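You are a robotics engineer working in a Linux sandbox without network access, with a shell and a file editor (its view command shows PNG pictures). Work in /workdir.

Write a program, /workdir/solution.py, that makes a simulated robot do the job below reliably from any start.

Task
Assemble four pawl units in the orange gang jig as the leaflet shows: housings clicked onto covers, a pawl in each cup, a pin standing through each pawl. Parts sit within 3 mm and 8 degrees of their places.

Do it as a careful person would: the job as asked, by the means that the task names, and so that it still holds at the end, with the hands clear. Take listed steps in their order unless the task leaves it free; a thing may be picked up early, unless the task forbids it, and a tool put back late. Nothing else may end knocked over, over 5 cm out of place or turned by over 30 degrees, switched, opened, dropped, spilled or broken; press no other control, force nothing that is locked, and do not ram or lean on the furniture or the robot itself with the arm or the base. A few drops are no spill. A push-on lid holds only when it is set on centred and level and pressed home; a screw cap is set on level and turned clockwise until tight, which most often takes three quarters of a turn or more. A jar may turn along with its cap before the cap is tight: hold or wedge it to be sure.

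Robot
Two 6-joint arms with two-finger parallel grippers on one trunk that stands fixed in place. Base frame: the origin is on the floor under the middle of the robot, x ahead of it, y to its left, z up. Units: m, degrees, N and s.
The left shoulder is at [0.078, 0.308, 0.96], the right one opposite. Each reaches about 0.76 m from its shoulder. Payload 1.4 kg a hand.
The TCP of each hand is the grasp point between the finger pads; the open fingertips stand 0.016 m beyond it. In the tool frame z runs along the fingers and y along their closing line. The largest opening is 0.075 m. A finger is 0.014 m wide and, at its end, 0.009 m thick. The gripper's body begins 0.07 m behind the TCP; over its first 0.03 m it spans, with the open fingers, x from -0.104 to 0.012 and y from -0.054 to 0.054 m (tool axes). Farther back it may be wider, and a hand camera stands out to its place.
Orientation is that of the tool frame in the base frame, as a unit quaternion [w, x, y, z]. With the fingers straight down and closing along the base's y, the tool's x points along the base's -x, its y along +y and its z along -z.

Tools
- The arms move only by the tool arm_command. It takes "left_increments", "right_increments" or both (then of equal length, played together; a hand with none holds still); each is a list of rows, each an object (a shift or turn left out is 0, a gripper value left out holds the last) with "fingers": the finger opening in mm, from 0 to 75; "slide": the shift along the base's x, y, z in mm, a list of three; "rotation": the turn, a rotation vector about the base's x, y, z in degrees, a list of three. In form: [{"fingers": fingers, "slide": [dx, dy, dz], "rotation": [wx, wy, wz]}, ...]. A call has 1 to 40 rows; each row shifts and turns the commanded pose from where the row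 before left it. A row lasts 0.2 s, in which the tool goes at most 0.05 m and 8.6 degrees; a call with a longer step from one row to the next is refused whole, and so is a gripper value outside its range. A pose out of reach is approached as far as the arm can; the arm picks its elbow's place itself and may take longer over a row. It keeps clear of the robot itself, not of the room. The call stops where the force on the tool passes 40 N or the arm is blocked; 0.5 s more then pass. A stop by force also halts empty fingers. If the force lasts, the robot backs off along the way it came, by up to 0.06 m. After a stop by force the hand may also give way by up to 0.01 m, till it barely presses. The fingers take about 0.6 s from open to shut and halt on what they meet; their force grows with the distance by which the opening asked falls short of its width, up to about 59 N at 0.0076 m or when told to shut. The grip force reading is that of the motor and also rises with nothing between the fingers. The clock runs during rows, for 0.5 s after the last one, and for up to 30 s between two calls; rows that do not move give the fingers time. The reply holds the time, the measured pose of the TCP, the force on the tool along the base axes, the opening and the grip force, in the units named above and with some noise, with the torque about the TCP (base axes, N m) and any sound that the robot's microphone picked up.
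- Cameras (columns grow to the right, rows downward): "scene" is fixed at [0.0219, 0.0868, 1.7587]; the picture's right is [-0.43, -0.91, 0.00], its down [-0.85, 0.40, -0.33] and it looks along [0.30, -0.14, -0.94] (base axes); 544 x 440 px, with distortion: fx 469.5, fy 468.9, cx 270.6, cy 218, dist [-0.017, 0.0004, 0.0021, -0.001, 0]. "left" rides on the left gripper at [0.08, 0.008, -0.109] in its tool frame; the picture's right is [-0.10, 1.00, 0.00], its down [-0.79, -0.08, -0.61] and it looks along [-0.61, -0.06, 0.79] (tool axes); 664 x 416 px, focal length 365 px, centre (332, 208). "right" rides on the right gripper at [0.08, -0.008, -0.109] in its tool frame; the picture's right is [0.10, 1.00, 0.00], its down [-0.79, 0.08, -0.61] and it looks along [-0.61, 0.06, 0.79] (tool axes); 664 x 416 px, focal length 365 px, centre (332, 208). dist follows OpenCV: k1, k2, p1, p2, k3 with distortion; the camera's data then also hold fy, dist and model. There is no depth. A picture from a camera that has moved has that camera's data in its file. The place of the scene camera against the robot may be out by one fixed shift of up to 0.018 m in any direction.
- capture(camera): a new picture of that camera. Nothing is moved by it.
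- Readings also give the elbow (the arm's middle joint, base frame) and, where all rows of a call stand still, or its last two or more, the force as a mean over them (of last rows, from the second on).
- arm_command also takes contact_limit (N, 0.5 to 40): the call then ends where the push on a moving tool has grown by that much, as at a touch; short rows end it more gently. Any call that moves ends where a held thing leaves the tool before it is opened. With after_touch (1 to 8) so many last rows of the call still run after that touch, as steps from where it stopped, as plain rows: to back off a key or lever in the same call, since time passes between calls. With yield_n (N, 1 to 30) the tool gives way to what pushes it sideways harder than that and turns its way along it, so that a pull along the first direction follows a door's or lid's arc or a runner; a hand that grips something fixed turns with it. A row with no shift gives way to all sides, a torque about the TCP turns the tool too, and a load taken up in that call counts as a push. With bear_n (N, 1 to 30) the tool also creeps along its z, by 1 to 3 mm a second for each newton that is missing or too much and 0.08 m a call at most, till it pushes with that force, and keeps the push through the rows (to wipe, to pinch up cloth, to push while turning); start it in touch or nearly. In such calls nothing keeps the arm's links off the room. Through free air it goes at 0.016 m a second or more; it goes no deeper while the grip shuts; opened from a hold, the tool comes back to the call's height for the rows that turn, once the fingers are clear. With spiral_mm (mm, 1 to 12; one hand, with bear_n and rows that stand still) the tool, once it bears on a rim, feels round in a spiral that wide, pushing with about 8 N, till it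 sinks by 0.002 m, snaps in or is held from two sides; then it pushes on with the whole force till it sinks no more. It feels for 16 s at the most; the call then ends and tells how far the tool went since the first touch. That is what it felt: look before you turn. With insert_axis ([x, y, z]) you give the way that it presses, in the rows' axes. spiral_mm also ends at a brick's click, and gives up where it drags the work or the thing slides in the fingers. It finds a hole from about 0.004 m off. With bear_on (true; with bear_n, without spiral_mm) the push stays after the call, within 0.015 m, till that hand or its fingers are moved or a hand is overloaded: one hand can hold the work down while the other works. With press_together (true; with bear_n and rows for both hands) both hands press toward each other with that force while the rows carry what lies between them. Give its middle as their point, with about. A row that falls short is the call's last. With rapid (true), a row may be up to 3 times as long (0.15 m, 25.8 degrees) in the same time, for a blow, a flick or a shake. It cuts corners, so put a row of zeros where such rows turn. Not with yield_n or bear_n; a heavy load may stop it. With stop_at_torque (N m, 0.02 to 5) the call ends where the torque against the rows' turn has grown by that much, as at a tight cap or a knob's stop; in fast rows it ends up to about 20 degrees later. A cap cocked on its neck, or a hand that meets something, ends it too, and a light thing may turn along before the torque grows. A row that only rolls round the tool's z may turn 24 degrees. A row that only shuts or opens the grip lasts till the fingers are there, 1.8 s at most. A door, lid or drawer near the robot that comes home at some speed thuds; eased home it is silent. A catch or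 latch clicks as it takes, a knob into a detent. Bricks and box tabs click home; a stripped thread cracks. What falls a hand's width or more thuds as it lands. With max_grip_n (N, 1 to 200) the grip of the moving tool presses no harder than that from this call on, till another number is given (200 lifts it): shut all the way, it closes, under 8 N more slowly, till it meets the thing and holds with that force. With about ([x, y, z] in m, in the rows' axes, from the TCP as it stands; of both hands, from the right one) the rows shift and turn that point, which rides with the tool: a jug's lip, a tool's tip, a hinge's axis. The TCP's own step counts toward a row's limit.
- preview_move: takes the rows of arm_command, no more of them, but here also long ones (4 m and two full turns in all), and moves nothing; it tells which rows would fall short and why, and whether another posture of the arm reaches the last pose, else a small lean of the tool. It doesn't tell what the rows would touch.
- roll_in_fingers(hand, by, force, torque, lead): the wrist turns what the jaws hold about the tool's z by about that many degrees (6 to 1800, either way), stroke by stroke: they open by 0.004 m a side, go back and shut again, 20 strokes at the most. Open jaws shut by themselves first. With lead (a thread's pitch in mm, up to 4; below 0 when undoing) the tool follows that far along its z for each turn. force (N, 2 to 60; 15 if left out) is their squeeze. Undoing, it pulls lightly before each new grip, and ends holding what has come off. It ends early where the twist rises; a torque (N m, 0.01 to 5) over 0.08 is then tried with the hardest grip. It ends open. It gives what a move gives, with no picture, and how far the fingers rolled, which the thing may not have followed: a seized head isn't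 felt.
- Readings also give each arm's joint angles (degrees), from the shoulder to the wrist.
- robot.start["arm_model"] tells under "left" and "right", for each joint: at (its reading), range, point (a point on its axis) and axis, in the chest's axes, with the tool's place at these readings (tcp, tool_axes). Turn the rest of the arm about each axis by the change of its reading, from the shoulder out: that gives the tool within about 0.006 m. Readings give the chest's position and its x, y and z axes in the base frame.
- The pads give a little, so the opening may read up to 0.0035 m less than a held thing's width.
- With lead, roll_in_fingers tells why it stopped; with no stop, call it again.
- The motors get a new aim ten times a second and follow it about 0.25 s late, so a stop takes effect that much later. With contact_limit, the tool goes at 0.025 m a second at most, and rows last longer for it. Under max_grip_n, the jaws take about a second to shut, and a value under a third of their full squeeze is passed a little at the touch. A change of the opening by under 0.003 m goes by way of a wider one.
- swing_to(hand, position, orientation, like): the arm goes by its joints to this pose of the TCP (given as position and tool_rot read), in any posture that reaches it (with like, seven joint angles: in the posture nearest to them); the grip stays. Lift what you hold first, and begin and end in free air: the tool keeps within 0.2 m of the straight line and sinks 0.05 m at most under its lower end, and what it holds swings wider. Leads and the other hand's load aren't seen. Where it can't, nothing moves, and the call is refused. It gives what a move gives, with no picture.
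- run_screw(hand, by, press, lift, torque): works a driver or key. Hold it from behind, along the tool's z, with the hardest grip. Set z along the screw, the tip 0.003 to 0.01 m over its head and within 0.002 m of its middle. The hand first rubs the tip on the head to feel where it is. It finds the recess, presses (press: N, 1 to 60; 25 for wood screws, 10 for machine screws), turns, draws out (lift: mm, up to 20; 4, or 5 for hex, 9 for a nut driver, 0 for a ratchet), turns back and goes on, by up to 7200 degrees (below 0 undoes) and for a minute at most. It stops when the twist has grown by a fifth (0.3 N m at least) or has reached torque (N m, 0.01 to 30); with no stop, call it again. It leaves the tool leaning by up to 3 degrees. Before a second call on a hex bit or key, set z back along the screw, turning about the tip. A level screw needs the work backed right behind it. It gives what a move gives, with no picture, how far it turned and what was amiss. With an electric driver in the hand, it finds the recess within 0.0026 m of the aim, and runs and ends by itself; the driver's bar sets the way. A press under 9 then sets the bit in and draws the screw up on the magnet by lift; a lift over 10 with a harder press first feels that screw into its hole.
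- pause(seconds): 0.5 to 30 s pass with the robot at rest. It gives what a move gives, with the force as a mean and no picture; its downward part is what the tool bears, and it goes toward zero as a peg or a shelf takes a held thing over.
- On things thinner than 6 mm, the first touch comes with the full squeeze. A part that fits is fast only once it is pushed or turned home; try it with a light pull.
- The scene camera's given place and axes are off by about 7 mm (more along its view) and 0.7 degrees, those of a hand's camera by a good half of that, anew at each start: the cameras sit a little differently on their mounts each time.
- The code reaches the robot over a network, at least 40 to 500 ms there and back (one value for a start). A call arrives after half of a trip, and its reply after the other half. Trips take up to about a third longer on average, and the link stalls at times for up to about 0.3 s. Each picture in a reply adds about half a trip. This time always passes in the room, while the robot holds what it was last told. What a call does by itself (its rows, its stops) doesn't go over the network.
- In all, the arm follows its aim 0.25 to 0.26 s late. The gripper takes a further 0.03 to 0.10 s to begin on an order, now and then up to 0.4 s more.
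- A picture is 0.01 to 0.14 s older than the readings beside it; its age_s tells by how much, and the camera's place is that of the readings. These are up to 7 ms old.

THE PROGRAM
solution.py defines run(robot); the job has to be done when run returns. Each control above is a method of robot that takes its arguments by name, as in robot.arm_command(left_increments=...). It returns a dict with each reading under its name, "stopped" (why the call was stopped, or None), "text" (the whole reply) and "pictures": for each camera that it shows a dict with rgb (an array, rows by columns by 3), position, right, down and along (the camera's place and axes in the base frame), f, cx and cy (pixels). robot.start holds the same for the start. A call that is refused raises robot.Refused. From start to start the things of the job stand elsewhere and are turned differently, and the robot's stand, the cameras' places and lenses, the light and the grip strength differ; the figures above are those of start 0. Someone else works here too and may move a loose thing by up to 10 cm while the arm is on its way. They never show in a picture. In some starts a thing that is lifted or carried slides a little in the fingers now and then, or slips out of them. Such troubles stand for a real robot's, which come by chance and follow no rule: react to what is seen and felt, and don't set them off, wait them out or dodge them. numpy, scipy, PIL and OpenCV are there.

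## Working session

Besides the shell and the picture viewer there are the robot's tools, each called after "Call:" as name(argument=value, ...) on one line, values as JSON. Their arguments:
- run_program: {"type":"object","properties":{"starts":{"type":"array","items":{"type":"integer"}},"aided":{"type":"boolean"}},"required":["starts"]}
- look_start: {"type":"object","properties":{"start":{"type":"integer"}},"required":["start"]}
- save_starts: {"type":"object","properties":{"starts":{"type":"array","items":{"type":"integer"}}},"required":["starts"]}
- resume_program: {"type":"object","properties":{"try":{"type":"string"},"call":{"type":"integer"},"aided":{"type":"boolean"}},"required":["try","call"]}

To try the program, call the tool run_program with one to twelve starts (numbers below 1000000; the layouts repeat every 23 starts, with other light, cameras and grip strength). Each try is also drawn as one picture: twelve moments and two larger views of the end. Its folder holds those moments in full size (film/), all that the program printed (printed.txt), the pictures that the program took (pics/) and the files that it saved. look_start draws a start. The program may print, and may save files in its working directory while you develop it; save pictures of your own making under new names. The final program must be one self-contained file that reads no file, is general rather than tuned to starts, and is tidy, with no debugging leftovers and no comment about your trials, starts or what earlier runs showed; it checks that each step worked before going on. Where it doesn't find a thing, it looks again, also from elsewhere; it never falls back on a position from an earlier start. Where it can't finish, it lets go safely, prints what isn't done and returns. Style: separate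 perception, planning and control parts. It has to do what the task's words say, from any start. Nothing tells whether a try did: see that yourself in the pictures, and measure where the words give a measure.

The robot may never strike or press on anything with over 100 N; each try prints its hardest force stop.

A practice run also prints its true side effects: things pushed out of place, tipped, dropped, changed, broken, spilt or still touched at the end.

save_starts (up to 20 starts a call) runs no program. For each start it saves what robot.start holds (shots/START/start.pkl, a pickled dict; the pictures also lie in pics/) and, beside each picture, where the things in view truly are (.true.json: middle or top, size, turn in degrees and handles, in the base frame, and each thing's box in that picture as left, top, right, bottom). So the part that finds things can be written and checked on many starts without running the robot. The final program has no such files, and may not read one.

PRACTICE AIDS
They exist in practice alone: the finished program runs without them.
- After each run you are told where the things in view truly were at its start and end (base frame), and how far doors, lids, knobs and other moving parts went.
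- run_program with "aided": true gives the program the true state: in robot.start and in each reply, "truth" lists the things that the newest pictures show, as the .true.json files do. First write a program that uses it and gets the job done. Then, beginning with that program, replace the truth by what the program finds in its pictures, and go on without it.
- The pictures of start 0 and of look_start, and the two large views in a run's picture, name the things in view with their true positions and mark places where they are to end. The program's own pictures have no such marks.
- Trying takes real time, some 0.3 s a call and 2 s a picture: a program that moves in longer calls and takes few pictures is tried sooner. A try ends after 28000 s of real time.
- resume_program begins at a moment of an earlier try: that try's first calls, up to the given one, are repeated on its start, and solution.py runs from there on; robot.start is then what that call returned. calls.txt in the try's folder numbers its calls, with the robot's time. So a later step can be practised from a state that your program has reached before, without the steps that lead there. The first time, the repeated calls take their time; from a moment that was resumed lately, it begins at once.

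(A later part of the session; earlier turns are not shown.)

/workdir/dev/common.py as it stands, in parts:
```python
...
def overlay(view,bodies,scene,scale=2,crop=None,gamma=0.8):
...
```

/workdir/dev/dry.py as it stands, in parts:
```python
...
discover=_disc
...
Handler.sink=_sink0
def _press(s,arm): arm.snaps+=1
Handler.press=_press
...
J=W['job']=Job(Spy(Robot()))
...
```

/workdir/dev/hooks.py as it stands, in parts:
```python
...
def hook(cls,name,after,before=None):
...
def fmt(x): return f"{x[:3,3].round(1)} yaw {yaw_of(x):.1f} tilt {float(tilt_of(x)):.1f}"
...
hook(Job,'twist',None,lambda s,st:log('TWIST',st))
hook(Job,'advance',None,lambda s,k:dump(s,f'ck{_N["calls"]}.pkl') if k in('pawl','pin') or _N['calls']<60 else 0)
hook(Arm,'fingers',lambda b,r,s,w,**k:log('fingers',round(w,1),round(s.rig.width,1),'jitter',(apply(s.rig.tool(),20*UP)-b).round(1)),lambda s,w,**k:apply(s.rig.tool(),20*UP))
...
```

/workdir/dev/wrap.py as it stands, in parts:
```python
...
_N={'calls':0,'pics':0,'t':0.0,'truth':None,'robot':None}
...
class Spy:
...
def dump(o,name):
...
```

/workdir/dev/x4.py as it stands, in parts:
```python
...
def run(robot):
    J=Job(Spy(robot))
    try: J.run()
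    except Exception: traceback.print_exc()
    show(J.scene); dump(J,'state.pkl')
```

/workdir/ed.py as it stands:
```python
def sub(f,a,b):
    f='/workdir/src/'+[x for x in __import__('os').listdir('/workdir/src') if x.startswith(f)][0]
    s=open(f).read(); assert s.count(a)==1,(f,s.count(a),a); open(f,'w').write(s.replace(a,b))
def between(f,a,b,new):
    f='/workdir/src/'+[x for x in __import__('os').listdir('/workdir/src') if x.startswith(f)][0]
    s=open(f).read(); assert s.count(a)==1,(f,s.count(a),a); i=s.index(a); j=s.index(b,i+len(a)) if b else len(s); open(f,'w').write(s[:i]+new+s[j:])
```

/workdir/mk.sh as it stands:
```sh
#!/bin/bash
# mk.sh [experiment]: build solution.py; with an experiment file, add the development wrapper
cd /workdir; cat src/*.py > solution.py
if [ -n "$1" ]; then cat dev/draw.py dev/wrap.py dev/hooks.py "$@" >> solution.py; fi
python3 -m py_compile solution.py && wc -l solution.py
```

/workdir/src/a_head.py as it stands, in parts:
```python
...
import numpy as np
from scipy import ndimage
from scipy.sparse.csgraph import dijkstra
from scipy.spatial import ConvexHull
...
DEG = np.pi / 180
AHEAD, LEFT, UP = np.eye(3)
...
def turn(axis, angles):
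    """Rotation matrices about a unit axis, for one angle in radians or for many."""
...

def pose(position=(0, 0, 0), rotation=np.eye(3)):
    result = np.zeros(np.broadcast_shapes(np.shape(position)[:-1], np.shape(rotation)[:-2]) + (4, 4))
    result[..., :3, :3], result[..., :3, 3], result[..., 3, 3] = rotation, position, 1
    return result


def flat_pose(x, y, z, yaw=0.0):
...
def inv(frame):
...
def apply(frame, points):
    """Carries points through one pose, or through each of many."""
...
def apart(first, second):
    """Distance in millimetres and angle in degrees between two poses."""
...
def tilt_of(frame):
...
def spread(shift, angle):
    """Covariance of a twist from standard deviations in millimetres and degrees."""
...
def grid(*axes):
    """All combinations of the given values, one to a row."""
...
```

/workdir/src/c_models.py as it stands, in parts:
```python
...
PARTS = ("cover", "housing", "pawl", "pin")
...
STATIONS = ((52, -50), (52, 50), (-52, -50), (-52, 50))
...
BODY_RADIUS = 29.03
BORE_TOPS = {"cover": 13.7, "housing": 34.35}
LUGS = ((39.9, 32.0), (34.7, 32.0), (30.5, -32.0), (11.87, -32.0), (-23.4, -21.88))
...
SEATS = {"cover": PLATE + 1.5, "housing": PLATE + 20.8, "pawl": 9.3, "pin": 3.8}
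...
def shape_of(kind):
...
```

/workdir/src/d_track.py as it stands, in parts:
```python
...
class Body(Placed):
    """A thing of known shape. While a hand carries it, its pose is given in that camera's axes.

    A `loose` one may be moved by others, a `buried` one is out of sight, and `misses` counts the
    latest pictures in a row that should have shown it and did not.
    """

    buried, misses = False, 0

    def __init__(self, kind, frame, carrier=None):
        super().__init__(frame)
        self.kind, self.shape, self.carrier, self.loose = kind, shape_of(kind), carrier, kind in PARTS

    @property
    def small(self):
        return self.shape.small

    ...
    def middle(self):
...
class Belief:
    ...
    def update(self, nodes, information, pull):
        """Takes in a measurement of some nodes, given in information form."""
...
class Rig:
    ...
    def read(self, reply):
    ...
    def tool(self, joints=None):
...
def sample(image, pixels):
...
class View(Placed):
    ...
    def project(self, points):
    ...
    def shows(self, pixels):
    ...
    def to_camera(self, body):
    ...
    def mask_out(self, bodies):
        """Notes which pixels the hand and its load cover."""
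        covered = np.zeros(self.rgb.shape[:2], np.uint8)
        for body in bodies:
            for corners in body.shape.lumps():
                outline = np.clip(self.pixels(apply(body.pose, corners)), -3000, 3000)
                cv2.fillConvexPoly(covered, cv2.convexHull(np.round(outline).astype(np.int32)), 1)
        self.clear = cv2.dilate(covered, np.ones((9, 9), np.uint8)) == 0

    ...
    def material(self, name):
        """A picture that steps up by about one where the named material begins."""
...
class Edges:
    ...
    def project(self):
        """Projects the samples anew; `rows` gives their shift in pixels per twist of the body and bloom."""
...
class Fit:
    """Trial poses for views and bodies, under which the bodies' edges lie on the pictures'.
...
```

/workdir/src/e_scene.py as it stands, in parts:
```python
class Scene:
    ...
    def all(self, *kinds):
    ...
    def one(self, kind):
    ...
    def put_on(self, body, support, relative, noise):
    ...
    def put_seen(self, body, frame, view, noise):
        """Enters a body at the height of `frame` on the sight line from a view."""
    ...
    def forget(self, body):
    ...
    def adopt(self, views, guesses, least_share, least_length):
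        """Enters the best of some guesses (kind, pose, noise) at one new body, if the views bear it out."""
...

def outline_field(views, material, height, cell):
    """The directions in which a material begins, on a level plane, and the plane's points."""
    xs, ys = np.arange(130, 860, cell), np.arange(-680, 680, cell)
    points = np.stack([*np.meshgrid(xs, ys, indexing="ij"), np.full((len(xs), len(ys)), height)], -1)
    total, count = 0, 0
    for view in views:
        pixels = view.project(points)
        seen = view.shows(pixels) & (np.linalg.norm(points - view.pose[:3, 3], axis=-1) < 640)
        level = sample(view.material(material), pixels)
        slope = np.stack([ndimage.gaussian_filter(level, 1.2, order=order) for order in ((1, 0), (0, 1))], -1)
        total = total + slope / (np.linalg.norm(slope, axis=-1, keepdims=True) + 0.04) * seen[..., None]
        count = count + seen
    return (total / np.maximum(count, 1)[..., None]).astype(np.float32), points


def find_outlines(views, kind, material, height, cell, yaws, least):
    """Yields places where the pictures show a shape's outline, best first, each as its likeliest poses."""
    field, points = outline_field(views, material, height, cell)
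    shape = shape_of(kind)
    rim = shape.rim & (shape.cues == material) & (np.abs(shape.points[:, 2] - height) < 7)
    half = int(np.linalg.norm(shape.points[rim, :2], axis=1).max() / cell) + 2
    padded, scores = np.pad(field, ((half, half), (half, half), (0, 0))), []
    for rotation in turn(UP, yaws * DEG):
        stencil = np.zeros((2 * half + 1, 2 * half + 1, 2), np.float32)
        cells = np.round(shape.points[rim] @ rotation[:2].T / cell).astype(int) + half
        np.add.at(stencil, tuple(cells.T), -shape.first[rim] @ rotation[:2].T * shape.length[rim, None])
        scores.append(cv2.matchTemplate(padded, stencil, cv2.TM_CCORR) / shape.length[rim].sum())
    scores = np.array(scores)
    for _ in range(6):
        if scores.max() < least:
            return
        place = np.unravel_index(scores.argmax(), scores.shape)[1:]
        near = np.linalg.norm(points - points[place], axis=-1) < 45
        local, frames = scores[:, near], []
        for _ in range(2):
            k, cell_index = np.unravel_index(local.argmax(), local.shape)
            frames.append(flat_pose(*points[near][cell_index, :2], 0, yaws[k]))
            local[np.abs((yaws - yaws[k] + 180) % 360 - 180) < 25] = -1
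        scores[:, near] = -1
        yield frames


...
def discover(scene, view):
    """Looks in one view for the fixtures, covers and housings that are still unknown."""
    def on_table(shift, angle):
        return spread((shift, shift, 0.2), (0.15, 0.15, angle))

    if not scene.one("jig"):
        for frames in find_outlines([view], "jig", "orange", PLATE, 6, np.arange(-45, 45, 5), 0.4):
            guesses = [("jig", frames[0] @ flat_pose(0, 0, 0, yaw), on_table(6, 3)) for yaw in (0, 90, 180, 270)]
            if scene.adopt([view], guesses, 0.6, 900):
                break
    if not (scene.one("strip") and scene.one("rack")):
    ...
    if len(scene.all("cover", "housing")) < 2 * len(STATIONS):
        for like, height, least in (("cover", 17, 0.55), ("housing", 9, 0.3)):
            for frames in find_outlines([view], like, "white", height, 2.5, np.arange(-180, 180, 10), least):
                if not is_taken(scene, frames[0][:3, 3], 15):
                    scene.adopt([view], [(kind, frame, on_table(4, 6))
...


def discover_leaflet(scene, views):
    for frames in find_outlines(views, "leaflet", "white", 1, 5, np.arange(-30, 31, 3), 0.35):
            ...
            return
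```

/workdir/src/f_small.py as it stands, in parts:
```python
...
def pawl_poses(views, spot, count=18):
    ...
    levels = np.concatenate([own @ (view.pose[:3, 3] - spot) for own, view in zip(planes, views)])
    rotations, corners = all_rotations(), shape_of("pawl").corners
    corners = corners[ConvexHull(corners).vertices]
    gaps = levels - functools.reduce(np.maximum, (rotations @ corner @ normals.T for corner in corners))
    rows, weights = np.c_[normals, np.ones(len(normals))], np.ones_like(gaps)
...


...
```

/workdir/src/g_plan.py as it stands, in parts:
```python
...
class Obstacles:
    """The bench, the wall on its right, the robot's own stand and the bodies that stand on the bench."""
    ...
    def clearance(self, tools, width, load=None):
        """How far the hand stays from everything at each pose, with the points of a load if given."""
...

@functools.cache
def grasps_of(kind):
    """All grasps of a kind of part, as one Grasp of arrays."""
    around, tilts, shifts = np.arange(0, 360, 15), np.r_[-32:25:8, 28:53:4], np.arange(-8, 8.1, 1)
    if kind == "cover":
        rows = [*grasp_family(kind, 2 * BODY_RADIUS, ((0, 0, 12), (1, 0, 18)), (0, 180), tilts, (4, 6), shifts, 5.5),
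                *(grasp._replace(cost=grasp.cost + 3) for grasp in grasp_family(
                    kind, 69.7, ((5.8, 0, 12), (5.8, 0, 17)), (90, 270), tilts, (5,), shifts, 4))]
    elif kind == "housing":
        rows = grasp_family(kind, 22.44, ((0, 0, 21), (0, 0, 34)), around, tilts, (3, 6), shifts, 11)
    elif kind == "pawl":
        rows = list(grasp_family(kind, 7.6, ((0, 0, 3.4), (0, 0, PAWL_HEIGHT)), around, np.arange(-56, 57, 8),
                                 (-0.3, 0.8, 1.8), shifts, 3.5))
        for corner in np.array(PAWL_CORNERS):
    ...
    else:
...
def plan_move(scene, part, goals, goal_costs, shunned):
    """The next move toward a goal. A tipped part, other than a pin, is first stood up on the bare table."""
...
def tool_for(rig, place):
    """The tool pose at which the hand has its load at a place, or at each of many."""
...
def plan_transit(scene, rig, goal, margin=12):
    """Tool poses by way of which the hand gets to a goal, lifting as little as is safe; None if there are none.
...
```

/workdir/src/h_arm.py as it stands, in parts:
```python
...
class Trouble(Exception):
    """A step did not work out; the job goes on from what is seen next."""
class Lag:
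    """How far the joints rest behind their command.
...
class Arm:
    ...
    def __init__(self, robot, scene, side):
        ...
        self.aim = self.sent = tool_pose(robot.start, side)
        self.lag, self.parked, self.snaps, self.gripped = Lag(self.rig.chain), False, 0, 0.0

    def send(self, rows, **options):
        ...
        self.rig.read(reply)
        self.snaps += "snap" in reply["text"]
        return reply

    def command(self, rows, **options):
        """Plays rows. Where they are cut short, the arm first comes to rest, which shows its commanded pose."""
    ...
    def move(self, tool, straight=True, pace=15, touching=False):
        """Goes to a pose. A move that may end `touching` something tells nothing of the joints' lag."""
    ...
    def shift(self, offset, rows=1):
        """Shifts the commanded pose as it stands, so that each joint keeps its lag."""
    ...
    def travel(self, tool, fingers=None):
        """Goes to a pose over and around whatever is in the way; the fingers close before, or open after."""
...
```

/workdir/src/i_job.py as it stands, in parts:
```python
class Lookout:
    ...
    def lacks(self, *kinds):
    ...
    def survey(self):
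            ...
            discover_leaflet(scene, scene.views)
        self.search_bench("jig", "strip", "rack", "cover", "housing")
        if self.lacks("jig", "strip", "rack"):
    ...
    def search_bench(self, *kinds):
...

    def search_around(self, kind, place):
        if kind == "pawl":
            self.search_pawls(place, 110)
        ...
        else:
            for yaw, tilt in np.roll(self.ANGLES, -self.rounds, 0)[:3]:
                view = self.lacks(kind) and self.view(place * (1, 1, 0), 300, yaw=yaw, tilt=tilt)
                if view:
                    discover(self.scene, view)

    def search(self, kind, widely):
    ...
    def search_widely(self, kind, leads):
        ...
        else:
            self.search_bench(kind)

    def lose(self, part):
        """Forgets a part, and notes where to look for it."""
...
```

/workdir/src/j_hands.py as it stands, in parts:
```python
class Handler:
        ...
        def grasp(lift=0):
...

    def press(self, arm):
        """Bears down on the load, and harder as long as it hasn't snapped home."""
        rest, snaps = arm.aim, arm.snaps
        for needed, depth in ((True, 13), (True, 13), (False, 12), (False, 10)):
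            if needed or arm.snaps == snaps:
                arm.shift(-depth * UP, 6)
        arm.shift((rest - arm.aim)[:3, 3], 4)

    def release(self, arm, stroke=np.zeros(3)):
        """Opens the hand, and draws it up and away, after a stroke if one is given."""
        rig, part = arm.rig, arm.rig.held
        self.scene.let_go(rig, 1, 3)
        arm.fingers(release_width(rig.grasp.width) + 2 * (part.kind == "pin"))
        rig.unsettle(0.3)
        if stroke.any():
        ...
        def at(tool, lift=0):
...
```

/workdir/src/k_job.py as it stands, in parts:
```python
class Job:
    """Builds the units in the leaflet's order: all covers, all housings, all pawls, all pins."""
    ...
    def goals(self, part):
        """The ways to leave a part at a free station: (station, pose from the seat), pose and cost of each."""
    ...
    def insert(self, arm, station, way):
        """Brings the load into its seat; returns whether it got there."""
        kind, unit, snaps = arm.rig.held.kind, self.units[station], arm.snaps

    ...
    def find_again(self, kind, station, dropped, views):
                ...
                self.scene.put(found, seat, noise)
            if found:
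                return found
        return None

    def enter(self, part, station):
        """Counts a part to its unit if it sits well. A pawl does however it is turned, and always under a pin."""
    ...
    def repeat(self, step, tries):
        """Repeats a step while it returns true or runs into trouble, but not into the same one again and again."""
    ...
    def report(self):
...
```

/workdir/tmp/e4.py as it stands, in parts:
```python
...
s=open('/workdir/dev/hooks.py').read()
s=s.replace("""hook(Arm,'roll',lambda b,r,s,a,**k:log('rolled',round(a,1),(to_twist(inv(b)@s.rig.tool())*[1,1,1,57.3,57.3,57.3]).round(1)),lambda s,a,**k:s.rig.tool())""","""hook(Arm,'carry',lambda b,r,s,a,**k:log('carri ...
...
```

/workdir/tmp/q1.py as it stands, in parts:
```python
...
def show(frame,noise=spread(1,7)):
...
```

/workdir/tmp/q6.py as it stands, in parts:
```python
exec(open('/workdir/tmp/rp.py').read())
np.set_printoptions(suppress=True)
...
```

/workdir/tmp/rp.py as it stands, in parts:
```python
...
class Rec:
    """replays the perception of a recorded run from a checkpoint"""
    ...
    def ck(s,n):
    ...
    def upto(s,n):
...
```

View /workdir/tmp/m.png

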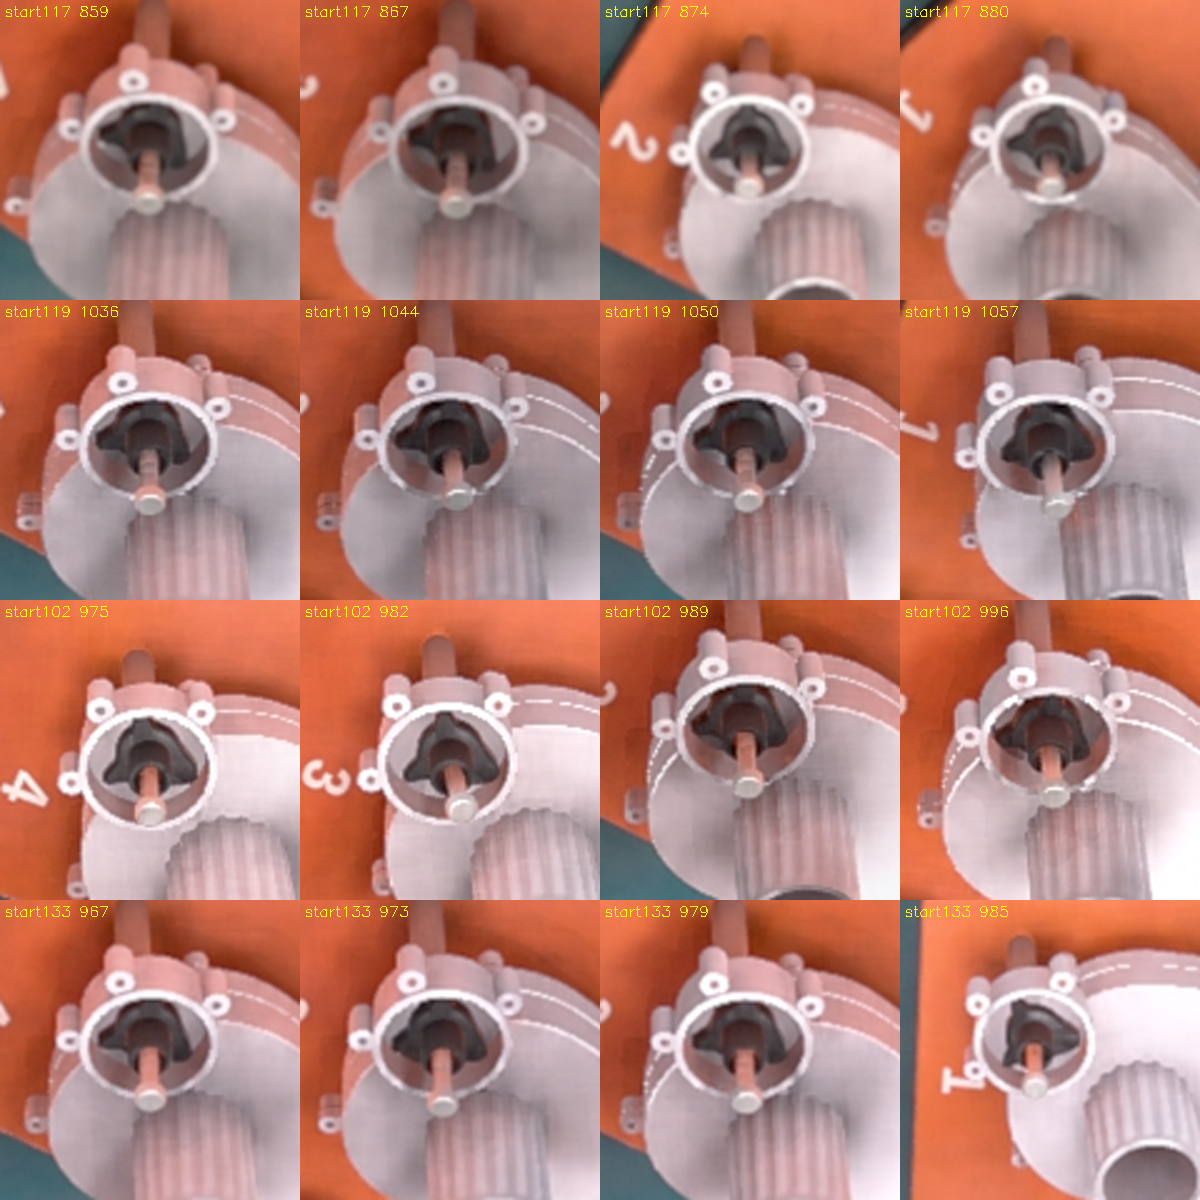

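```bash
cd /workdir && cat > tmp/e94.py <<'EOF'
from ed import *
# early click
sub("d_", """    A `loose` one may be moved by others, a `buried` one is out of sight, and `misses` counts the
    latest pictures in a row that should have shown it and did not.
    \"\"\"

    buried, misses = False, 0
""", """    A `loose` one may be moved by others, a `buried` one is out of sight, a `clicked` one was heard to
    snap home, and `misses` counts the latest pictures in a row that should have shown it and did not.
    \"\"\"

    buried, clicked, misses = False, False, 0
""")
sub("h_", "self.lag, self.parked, self.snaps, self.gripped = Lag(self.rig.chain), False, 0, 0.0", "self.lag, self.parked, self.gripped = Lag(self.rig.chain), False, 0.0")
sub("h_", """        self.snaps += "snap" in reply["text"]
""", """        if self.rig.held and "snap" in reply["text"]:
            self.rig.held.clicked = True
""")
between("j_", "    def press(self, arm):", "    def release(", """    def press(self, arm):
        \"\"\"Bears down on the load, and harder as long as it hasn't clicked; returns whether it is home.\"\"\"
        rest, part = arm.aim, arm.rig.held
        try:
            for needed, depth in ((True, 13), (not part.clicked, 13), (False, 12), (False, 10)):
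                if needed or not part.clicked:
                    arm.shift(-depth * UP, 6)
            arm.shift((rest - arm.aim)[:3, 3], 4)
        except Trouble as trouble:
            print("Pressing was cut short: %s." % trouble)
            return False
        return part.clicked

""")
sub("k_", "kind, unit, snaps = arm.rig.held.kind, self.units[station], arm.snaps", "kind, unit = arm.rig.held.kind, self.units[station]")
sub("k_", """            if kind == "housing":
                self.handler.press(arm)
            if kind != "housing" or arm.snaps > snaps:
                return True
""", """            if kind != "housing" or self.handler.press(arm):
                return True
""")
sub("k_", """            if found:
                self.enter(found, station)
            else:
""", """            if found:
                found.clicked = part.clicked
                self.enter(found, station)
            else:
""")
# fallen shells
sub("d_", """        \"\"\"Notes which pixels the hand and its load cover.\"\"\"
""", """        \"\"\"Leaves out the pixels that some bodies cover.\"\"\"
""")
sub("d_", "outline = np.clip(self.pixels(apply(body.pose, corners)), -3000, 3000)", "outline = np.clip(self.pixels(apply(self.to_camera(body), corners)), -3000, 3000)")
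sub("d_", "self.clear = cv2.dilate(covered, np.ones((9, 9), np.uint8)) == 0", "self.clear = self.clear & (cv2.dilate(covered, np.ones((9, 9), np.uint8)) == 0)")
between("e_", "def outline_field(", "    for _ in range(6):\n        if scores.max() < least:", '''def outline_stencils(kind, material, height, cell, yaws):
    """For each yaw, the directions that lead inward across a shape's rim at some height, on a grid of cells."""
    shape = shape_of(kind)
    rim = shape.rim & (shape.cues == material) & (np.abs(shape.points[:, 2] - height) < 7)
    half = int(np.linalg.norm(shape.points[rim, :2], axis=1).max() / cell) + 2
    stencils = np.zeros((len(yaws), 2 * half + 1, 2 * half + 1, 2), np.float32)
    for stencil, rotation in zip(stencils, turn(UP, yaws * DEG)):
        cells = np.round(shape.points[rim] @ rotation[:2].T / cell).astype(int) + half
        np.add.at(stencil, tuple(cells.T), -shape.first[rim] @ rotation[:2].T * shape.length[rim, None])
    return stencils / np.float32(shape.length[rim].sum())


def outline_scores(views, material, points, stencils):
    """How well each stencil fits the directions in which a material begins, at each point of a plane grid."""
    total, count = 0, 0
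    for view in views:
        pixels = view.project(points)
        seen = view.shows(pixels) & (np.linalg.norm(points - view.pose[:3, 3], axis=-1) < 640)
        level = sample(view.material(material), pixels)
        slope = np.stack([ndimage.gaussian_filter(level, 1.2, order=order) for order in ((1, 0), (0, 1))], -1)
        total = total + slope / (np.linalg.norm(slope, axis=-1, keepdims=True) + 0.04) * seen[..., None]
        count = count + seen
    half = stencils.shape[1] // 2
    field = np.pad(np.float32(total / np.maximum(count, 1)[..., None]), ((half, half), (half, half), (0, 0)))
    return np.array([cv2.matchTemplate(field, stencil, cv2.TM_CCORR) for stencil in stencils])


def level_grid(xs, ys, height):
    return np.stack(np.broadcast_arrays(xs[:, None], ys, height), -1)


def find_outlines(views, kind, material, height, cell, yaws, least):
    """Yields places on the table where the pictures show a shape's outline, best first, each as its likeliest poses."""
    points = level_grid(np.arange(130, 860, cell), np.arange(-680, 680, cell), height)
    scores = outline_scores(views, material, points, outline_stencils(kind, material, height, cell, yaws))
''')
sub("e_", """        for like, height, least in (("cover", 17, 0.55), ("housing", 9, 0.3)):
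            for frames in find_outlines([view], like, "white", height, 2.5, np.arange(-180, 180, 10), least):
""", """        for like, least in (("cover", 0.55), ("housing", 0.3)):
            for frames in find_outlines([view], like, "white", RIM_HEIGHTS[like], 2.5, np.arange(-180, 180, 10), least):
""")
sub("c_", """BORE_TOPS =""", """RIM_HEIGHTS = {"cover": 17, "housing": 9}
BORE_TOPS =""")
sub("e_", """def discover_leaflet(""", '''def fallen_poses(views, kind, centre, count=8):
    """The distinct poses around a point, however raised and tilted, in which a shell's rim best fits some views."""
    height, yaws, span, found = RIM_HEIGHTS[kind], np.arange(-180, 180, 10), np.arange(-150, 150, 3), []
    stencils, flat = outline_stencils(kind, "white", height, 3, yaws), level_grid(span, span, 0)
    for lean in all_leans()[:56]:
        reach = 35 + 110 * np.hypot(*lean[:2, 2])
        for level in np.arange(-reach, reach, 7):
            points = apply(pose(centre * (1, 1, 0) + 38 * UP + level * lean[:, 2], lean), flat)
            scores = outline_scores(views, "white", points, stencils) * (np.abs(points[..., 2] - 38) < 35)
            k, *place = np.unravel_index(scores.argmax(), scores.shape)
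            found.append((scores.max(), pose(points[tuple(place)], lean) @ flat_pose(0, 0, -height, yaws[k])))
    frames = []
    for _, frame in sorted(found, key=lambda entry: -entry[0]):
        if len(frames) < count and all(np.any(np.greater(apart(frame, other), (12, 16))) for other in frames):
            frames.append(frame)
    return frames


def discover_fallen(scene, views, kind, centre):
    """Looks in several views for a cover or housing that has fallen onto other things near a point."""
    if len(views) > 1:
        bare = [copy.copy(view) for view in views]
        for view in bare:
            view.mask_out(scene.all("cover", "housing"))
        scene.adopt(views, [(kind, frame, spread(3, 6)) for frame in fallen_poses(bare, kind, centre)], 0.55, 300)


def discover_leaflet(''')
sub("f_", """@functools.cache
def all_rotations():
    heights = np.linspace(1, -1, 330)
    leans = turn(UP, 2.39996 * np.arange(330)) @ turn(LEFT, np.arccos(heights))
    return (leans[:, None] @ turn(UP, np.arange(0, 360, 10) * DEG)).reshape(-1, 3, 3)


""", "")
sub("a_", """def pose(position""", """def all_leans():
    \"\"\"Rotations that take the vertical to evenly spread directions, the most upright first.\"\"\"
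    return turn(UP, 2.39996 * np.arange(330)) @ turn(LEFT, np.arccos(np.linspace(1, -1, 330)))


@functools.cache
def all_rotations():
    return (all_leans()[:, None] @ turn(UP, np.arange(0, 360, 10) * DEG)).reshape(-1, 3, 3)


def pose(position""")
sub("i_", """            for yaw, tilt in np.roll(self.ANGLES, -self.rounds, 0)[:3]:
                view = self.lacks(kind) and self.view(place * (1, 1, 0), 300, yaw=yaw, tilt=tilt)
                if view:
                    discover(self.scene, view)
""", """            self.search_shells(kind, place)
""")
sub("i_", """    def search_around(self, kind, place):
""", """    def search_shells(self, kind, place):
        \"\"\"Finds the covers or housings around a place: flat on the table, or else fallen onto something.\"\"\"
        views = []
        for yaw, tilt in np.roll(self.ANGLES, -self.rounds, 0)[:3]:
            view = self.lacks(kind) and self.view(place * (1, 1, 0), 300, yaw=yaw, tilt=tilt)
            if view:
                discover(self.scene, view)
                views.append(view)
        if self.lacks(kind):
            discover_fallen(self.scene, views, kind, place)

    def search_around(self, kind, place):
""")
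EOF
PYTHONPATH=. python3 tmp/e94.py && sed -i "s/hook(Handler,'press',.*/hook(Handler,'press',lambda b,r,s,arm:log('PRESSED',r))/" dev/hooks.py && sed -i "s/def _press(s,arm): arm.snaps+=1/def _press(s,arm): return True/" dev/dry.py && ./mk.sh && cat tmp/ld.py && cat > tmp/t115.py <<'EOF'
exec(open('/workdir/tmp/rp.py').read())
R=Rec('041_start115'); J=R.ck(30); sc=J.scene; jig=sc.one('jig')
cov=sc.all('cover')
for b in cov: sc.forget(b)
for st in (0,2): sc.put_on(Body('cover',None),jig,flat_pose(*STATIONS[st],SEATS['cover']+0.7),spread(0.5,1))
R.n=116; views=[]
for n in (125,127,129): views.append(R.upto(n))
t=time.process_time()
bare=[copy.copy(v) for v in views]
for v in bare: v.mask_out(sc.all('cover','housing'))
fr=fallen_poses(bare,'cover',np.array([436,6,10.])); print(time.process_time()-t)
for f in fr:
    b=Body('cover',f); sc.put_seen(b,f,views[-1],spread(3,6)); fit=Fit(sc,views,[b]); print(fmt(f),'->',fmt(fit.poses[b]),fit.shares[b],fit.lengths[b]); sc.forget(b)
b=sc.adopt(views,[('cover',f,spread(3,6)) for f in fr],0.55,300); print(b and fmt(b.pose))
cv2.imwrite('/workdir/tmp/m.png',np.hstack([overlay(sc,v)[:660] for v in views[:2]]))
dump(J,'/workdir/tmp/f115.pkl')
EOF
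export OMP_NUM_THREADS=1 OPENBLAS_NUM_THREADS=1; python3 tmp/t115.py
```

```text
2908 solution.py
exec(open('/workdir/dev/lib.py').read())
import os; os.chdir('/workdir/tmp')
exec(open('/workdir/dev/wrap.py').read())
SAVE=False
def grow(sc):
    for r in sc.rigs.values():
        if r.bloom.size<len(CUES):
            old=r.bloom.values; sc.belief.drop(r.bloom); r.bloom=Values(np.r_[old,np.zeros(len(CUES)-len(old))]); sc.belief.tie(r.bloom,0.3**2*np.eye(len(CUES)))
168.453156904
[421.5 -42.4  28.7] yaw 35.2 tilt 30.0 -> [421.8 -42.1  26.1] yaw 33.7 tilt 27.0 0.8894004494046153 1500.0
[428.8 -43.6  17.2] yaw 32.8 tilt 38.1 -> [421.8 -42.   26. ] yaw 33.7 tilt 27.1 0.8949469037606752 1479.0
[427.1 -38.2  18.6] yaw 35.2 tilt 35.2 -> [421.8 -42.2  26. ] yaw 33.7 tilt 27.0 0.8842454703470347 1506.0
[418.2 -36.8  26.1] yaw 40.0 tilt 12.7 -> [421.8 -42.1  26.1] yaw 33.7 tilt 27.0 0.8912258124041378 1497.0
[418.6 -47.3  30.4] yaw 20.4 tilt 44.9 -> [421.8 -42.   26.1] yaw 33.6 tilt 27.1 0.8384524616536725 1470.0
[422.9 -40.7  32.4] yaw 32.9 tilt 46.4 -> [427.  -40.7  27.7] yaw 36.8 tilt 45.7 0.46917190693629834 1518.0
[418.5 -45.4  30.7] yaw 32.7 tilt 33.3 -> [421.7 -42.3  26.2] yaw 33.6 tilt 27.1 0.8839820036892696 1491.0
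[423.7 -32.4  15.9] yaw 40.1 tilt 22.0 -> [422.1 -42.8  26. ] yaw 33.8 tilt 27.0 0.8266141550002498 1506.0
[421.8 -42.   26. ] yaw 33.7 tilt 27.1
```

```bash
cd /workdir && cat > tmp/e95.py <<'EOF'
from ed import *
between("e_", "def outline_stencils(", "def level_grid(", '''def outline_stencils(kind, material, height, cell, yaws):
    """For each yaw, the directions that lead inward across a shape's rim at some height, as a complex grid."""
    shape = shape_of(kind)
    rim = shape.rim & (shape.cues == material) & (np.abs(shape.points[:, 2] - height) < 7)
    half = int(np.linalg.norm(shape.points[rim, :2], axis=1).max() / cell) + 2
    stencils = np.zeros((len(yaws), 2 * half + 1, 2 * half + 1), np.complex64)
    for stencil, rotation in zip(stencils, turn(UP, yaws * DEG)):
        cells = np.round(shape.points[rim] @ rotation[:2].T / cell).astype(int) + half
        inward = -shape.first[rim] @ rotation[:2].T @ (1, 1j)
        np.add.at(stencil, tuple(cells.T), inward * shape.length[rim] / shape.length[rim].sum())
    return stencils


def outline_scores(views, material, points, stencils):
    """How well each stencil fits the directions in which a material begins, at each point of a plane grid."""
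    total, count = 0, 0
    for view in views:
        pixels = view.project(points)
        seen = view.shows(pixels) & (np.linalg.norm(points - view.pose[:3, 3], axis=-1) < 640)
        level = sample(view.material(material), pixels)
        slope = ndimage.gaussian_filter(level, 1.2, (1, 0)) + 1j * ndimage.gaussian_filter(level, 1.2, (0, 1))
        total, count = total + seen * slope / (np.abs(slope) + 0.04), count + seen
    field = np.pad(np.complex64(total / np.maximum(count, 1)), stencils.shape[1] // 2)
    return signal.fftconvolve(field[None], stencils[:, ::-1, ::-1].conj(), "valid", (1, 2)).real


''')
sub("a_", "from scipy import ndimage\n", "from scipy import ndimage, signal\n")
sub("a_", '''def all_leans():
    """Rotations that take the vertical to evenly spread directions, the most upright first."""
    return turn(UP, 2.39996 * np.arange(330)) @ turn(LEFT, np.arccos(np.linspace(1, -1, 330)))


@functools.cache
def all_rotations():
    return (all_leans()[:, None] @ turn(UP, np.arange(0, 360, 10) * DEG)).reshape(-1, 3, 3)
''', '''def even_leans(count, most):
    """Rotations that take the vertical to evenly spread directions, up to `most` degrees from it."""
    return turn(UP, 2.39996 * np.arange(count)) @ turn(LEFT, np.arccos(np.linspace(1, np.cos(most * DEG), count)))
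''')
sub("f_", """    rotations, corners = all_rotations(), shape_of("pawl").corners
    corners = corners[ConvexHull(corners).vertices]
""", """    rotations = (even_leans(330, 180)[:, None] @ turn(UP, np.arange(0, 360, 10) * DEG)).reshape(-1, 3, 3)
    corners = shape_of("pawl").corners[ConvexHull(shape_of("pawl").corners).vertices]
""")
sub("e_", "for lean in all_leans()[:56]:", "for lean in even_leans(40, 52):")
sub("e_", "np.arange(-reach, reach, 7)", "np.arange(-reach, reach, 8)")
EOF
PYTHONPATH=. python3 tmp/e95.py && export OMP_NUM_THREADS=1 OPENBLAS_NUM_THREADS=1; cat >> tmp/t115.py <<'EOF'
J.units[0]['cover'],J.units[2]['cover']=sc.all('cover')[:2]
for c in sc.all('cover')[:2]: c.loose=False
t=time.process_time()
_,pl,co=J.goals(b); mv=plan_move(sc,b,pl,co,[])
print(mv and (mv.side,mv.direct,mv.grasp.width,mv.opening,fmt(mv.goal),'lean',180-tilt_of(b.pose@mv.grasp.pose)),time.process_time()-t)
EOF
python3 tmp/t115.py
```

```text
47.502337707
[426.6 -42.3  22.6] yaw 35.2 tilt 38.4 -> [421.8 -42.1  26.1] yaw 33.7 tilt 27.0 0.8840960180852375 1485.0
[416.8 -45.   33.1] yaw 35.1 tilt 30.5 -> [421.8 -42.2  26.2] yaw 33.7 tilt 27.0 0.8852814942521637 1503.0
[422.2 -38.5  28.9] yaw 37.6 tilt 33.6 -> [421.8 -42.1  26.1] yaw 33.7 tilt 27.0 0.8825125676324445 1500.0
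[423.  -35.9  21.2] yaw 40.0 tilt 16.1 -> [421.9 -42.2  26. ] yaw 33.7 tilt 27.0 0.8889935422229315 1503.0
[424.3 -47.6  26.7] yaw 22.8 tilt 49.1 -> [421.6 -42.   26.2] yaw 33.7 tilt 27.1 0.8523411884964764 1473.0
[425.7 -37.1  30.2] yaw 35.3 tilt 51.3 -> [427.1 -40.2  27.3] yaw 37.5 tilt 44.5 0.4669402279403178 1524.0
[416.6 -48.6  35.8] yaw 22.7 tilt 42.8 -> [421.8 -42.4  26.3] yaw 33.7 tilt 27.1 0.8764174816010075 1470.0
[434.3 -40.1  11.1] yaw 35.2 tilt 45.2 -> [424.7 -42.3  21.8] yaw 35.0 tilt 29.0 0.5313373210115409 1398.0
[421.9 -42.2  26. ] yaw 33.7 tilt 27.0
('right', False, np.float64(58.06), np.float64(74.06), '[ 342.7 -229.6    0. ] yaw 0.0 tilt 0.0', 'lean', np.float64(27.025954252287278)) 2.0507204780000023
```

View /workdir/tmp/m.png

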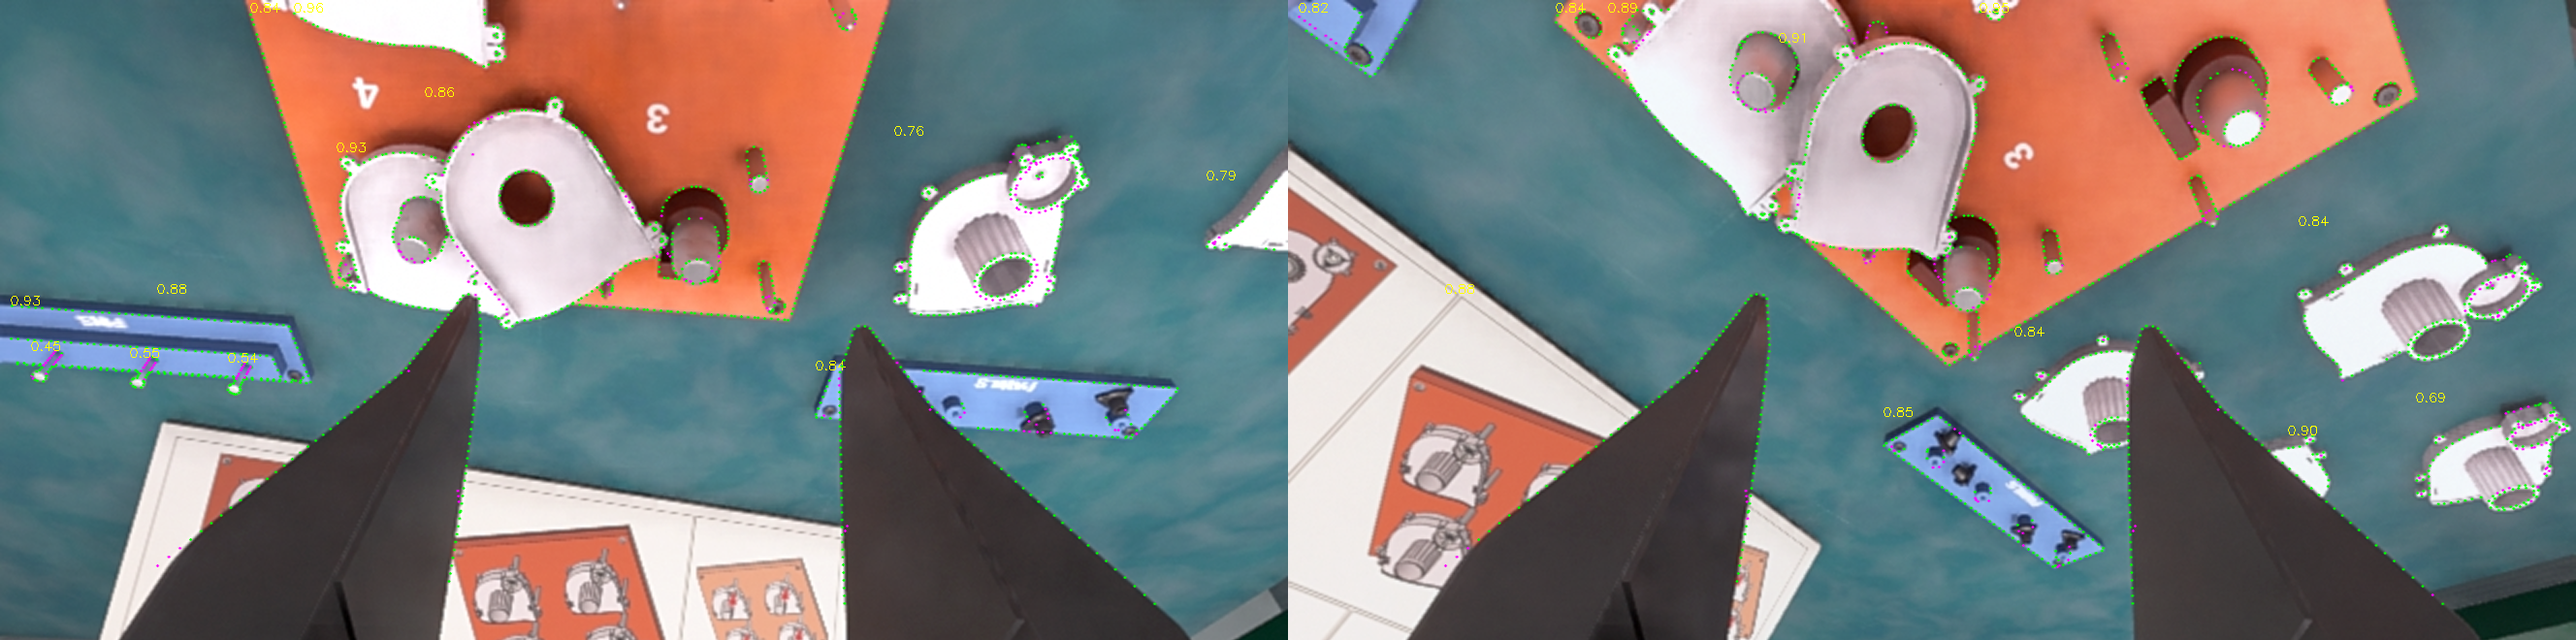

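```bash
cd /workdir && cat > tmp/e96.py <<'EOF'
from ed import *
sub("e_", "even_leans(40, 52)", "even_leans(26, 52)")
sub("e_", "np.arange(-reach, reach, 8)", "np.arange(-reach, reach, 10)")
sub("e_", "RIM_HEIGHTS[kind], np.arange(-180, 180, 10), np.arange(-150, 150, 3), []", "RIM_HEIGHTS[kind], np.arange(-180, 180, 12), np.arange(-144, 144, 3), []")
sub("e_", "fallen_poses(bare, kind, centre)], 0.55, 300)", "fallen_poses(bare, kind, centre)], 0.6, 300)")
sub("i_", """        else:
            self.search_bench(kind)
""", """        else:
            self.search_around(kind, self.scene.one("jig").middle)
            self.search_bench(kind)
""")
EOF
PYTHONPATH=. python3 tmp/e96.py; cat > dev/x6.py <<'EOF'
_N['cap']=430
DROPS={('cover',2),('cover',5),('housing',1),('housing',4)}
_del=Job.deliver
def _deliver(s,arm,move):
    kind=arm.rig.held.kind
    if move.direct: _N['n'+kind]=_N.get('n'+kind,0)+1
    if move.direct and (kind,_N['n'+kind]) in DROPS:
        jig=s.scene.one('jig'); rig=arm.rig
        load=apply(inv(rig.hand.pose)@rig.held.pose,rig.held.shape.skin)
        for _ in range(30):
            xy=jig.middle[:2]+_N['rng'].uniform(-85,85,2)
            _,places,_=s.goals(rig.held); R=tool_for(rig,places[0])[:3,:3]
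            for R in (R,rig.tool()[:3,:3]):
                ts=[t for t in (pose((*xy,z),R) for z in (90,102,115,130)) if Obstacles(s.scene).clearance(t[None],rig.width,load)[0]>11 and plan_transit(s.scene,rig,t) is not None]
                if ts: break
            if ts: break
        arm.travel(ts[0]); arm.command([{"fingers":float(min(75,rig.width+8))},{},{},{},{"fingers":0.0},{},{},{}])
        raise Trouble('dropped on purpose')
    return _del(s,arm,move)
Job.deliver=_deliver
hook(Lookout,'search_shells',lambda b,r,s,k,pl:dump(_N['J'],f'ck{_N["calls"]}.pkl'))
hook(Lookout,'search_bench',None,lambda s,*k:len(k)==1 and s.lacks(*k) and _N.update(cap=0))
def run(robot):
    _N['rng']=np.random.default_rng(int(abs(robot.start['left_position'][0])*1e4))
    _N['J']=J=Job(Spy(robot))
    try:
        J.repeat(J.lookout.survey,3)
        for kind in PARTS[:2]: J.repeat(functools.partial(J.advance,kind),32)
        J.report()
    except Exception as e: print(repr(e)); traceback.print_exc(file=_log)
    show(J.scene); dump(J,'state.pkl')
EOF
export OMP_NUM_THREADS=1 OPENBLAS_NUM_THREADS=1; python3 tmp/t115.py; ./mk.sh dev/x6.py
```

```text
28.014670027
[421.9 -46.9  27.3] yaw 29.1 tilt 38.3 -> [421.8 -42.2  26.1] yaw 33.7 tilt 27.0 0.8861878357758111 1491.0
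[420.2 -42.7  31.3] yaw 37.6 tilt 30.5 -> [421.8 -42.1  26.1] yaw 33.7 tilt 27.0 0.8905136581577991 1500.0
[428.6 -43.7  26.3] yaw 37.2 tilt 48.6 -> [421.7 -42.   26.1] yaw 33.7 tilt 27.1 0.8635887279627908 1485.0
[424.1 -32.1  22.4] yaw 42.1 tilt 35.4 -> [427.3 -40.9  18.9] yaw 38.0 tilt 28.7 0.5053846787781565 1506.0
[415.9 -40.7  29.6] yaw 41.5 tilt 10.1 -> [421.8 -42.1  26.1] yaw 33.7 tilt 27.1 0.8899301110330453 1491.0
[416.1 -49.2  38.9] yaw 29.1 tilt 38.3 -> [421.8 -42.4  26.3] yaw 33.7 tilt 27.1 0.8849025881117145 1503.0
[422.7 -38.5  32.8] yaw 33.6 tilt 42.4 -> [426.9 -40.4  27.3] yaw 36.9 tilt 44.2 0.46819847701476425 1530.0
[422.3 -46.6  37.4] yaw 37.2 tilt 48.6 -> [421.9 -42.3  26.3] yaw 33.7 tilt 27.1 0.8808131341866973 1485.0
[421.8 -42.1  26.1] yaw 33.7 tilt 27.0
('right', False, np.float64(58.06), np.float64(74.06), '[ 342.7 -229.5    0. ] yaw 0.0 tilt 0.0', 'lean', np.float64(27.029347933802143)) 2.4533718399999955
3067 solution.py
```

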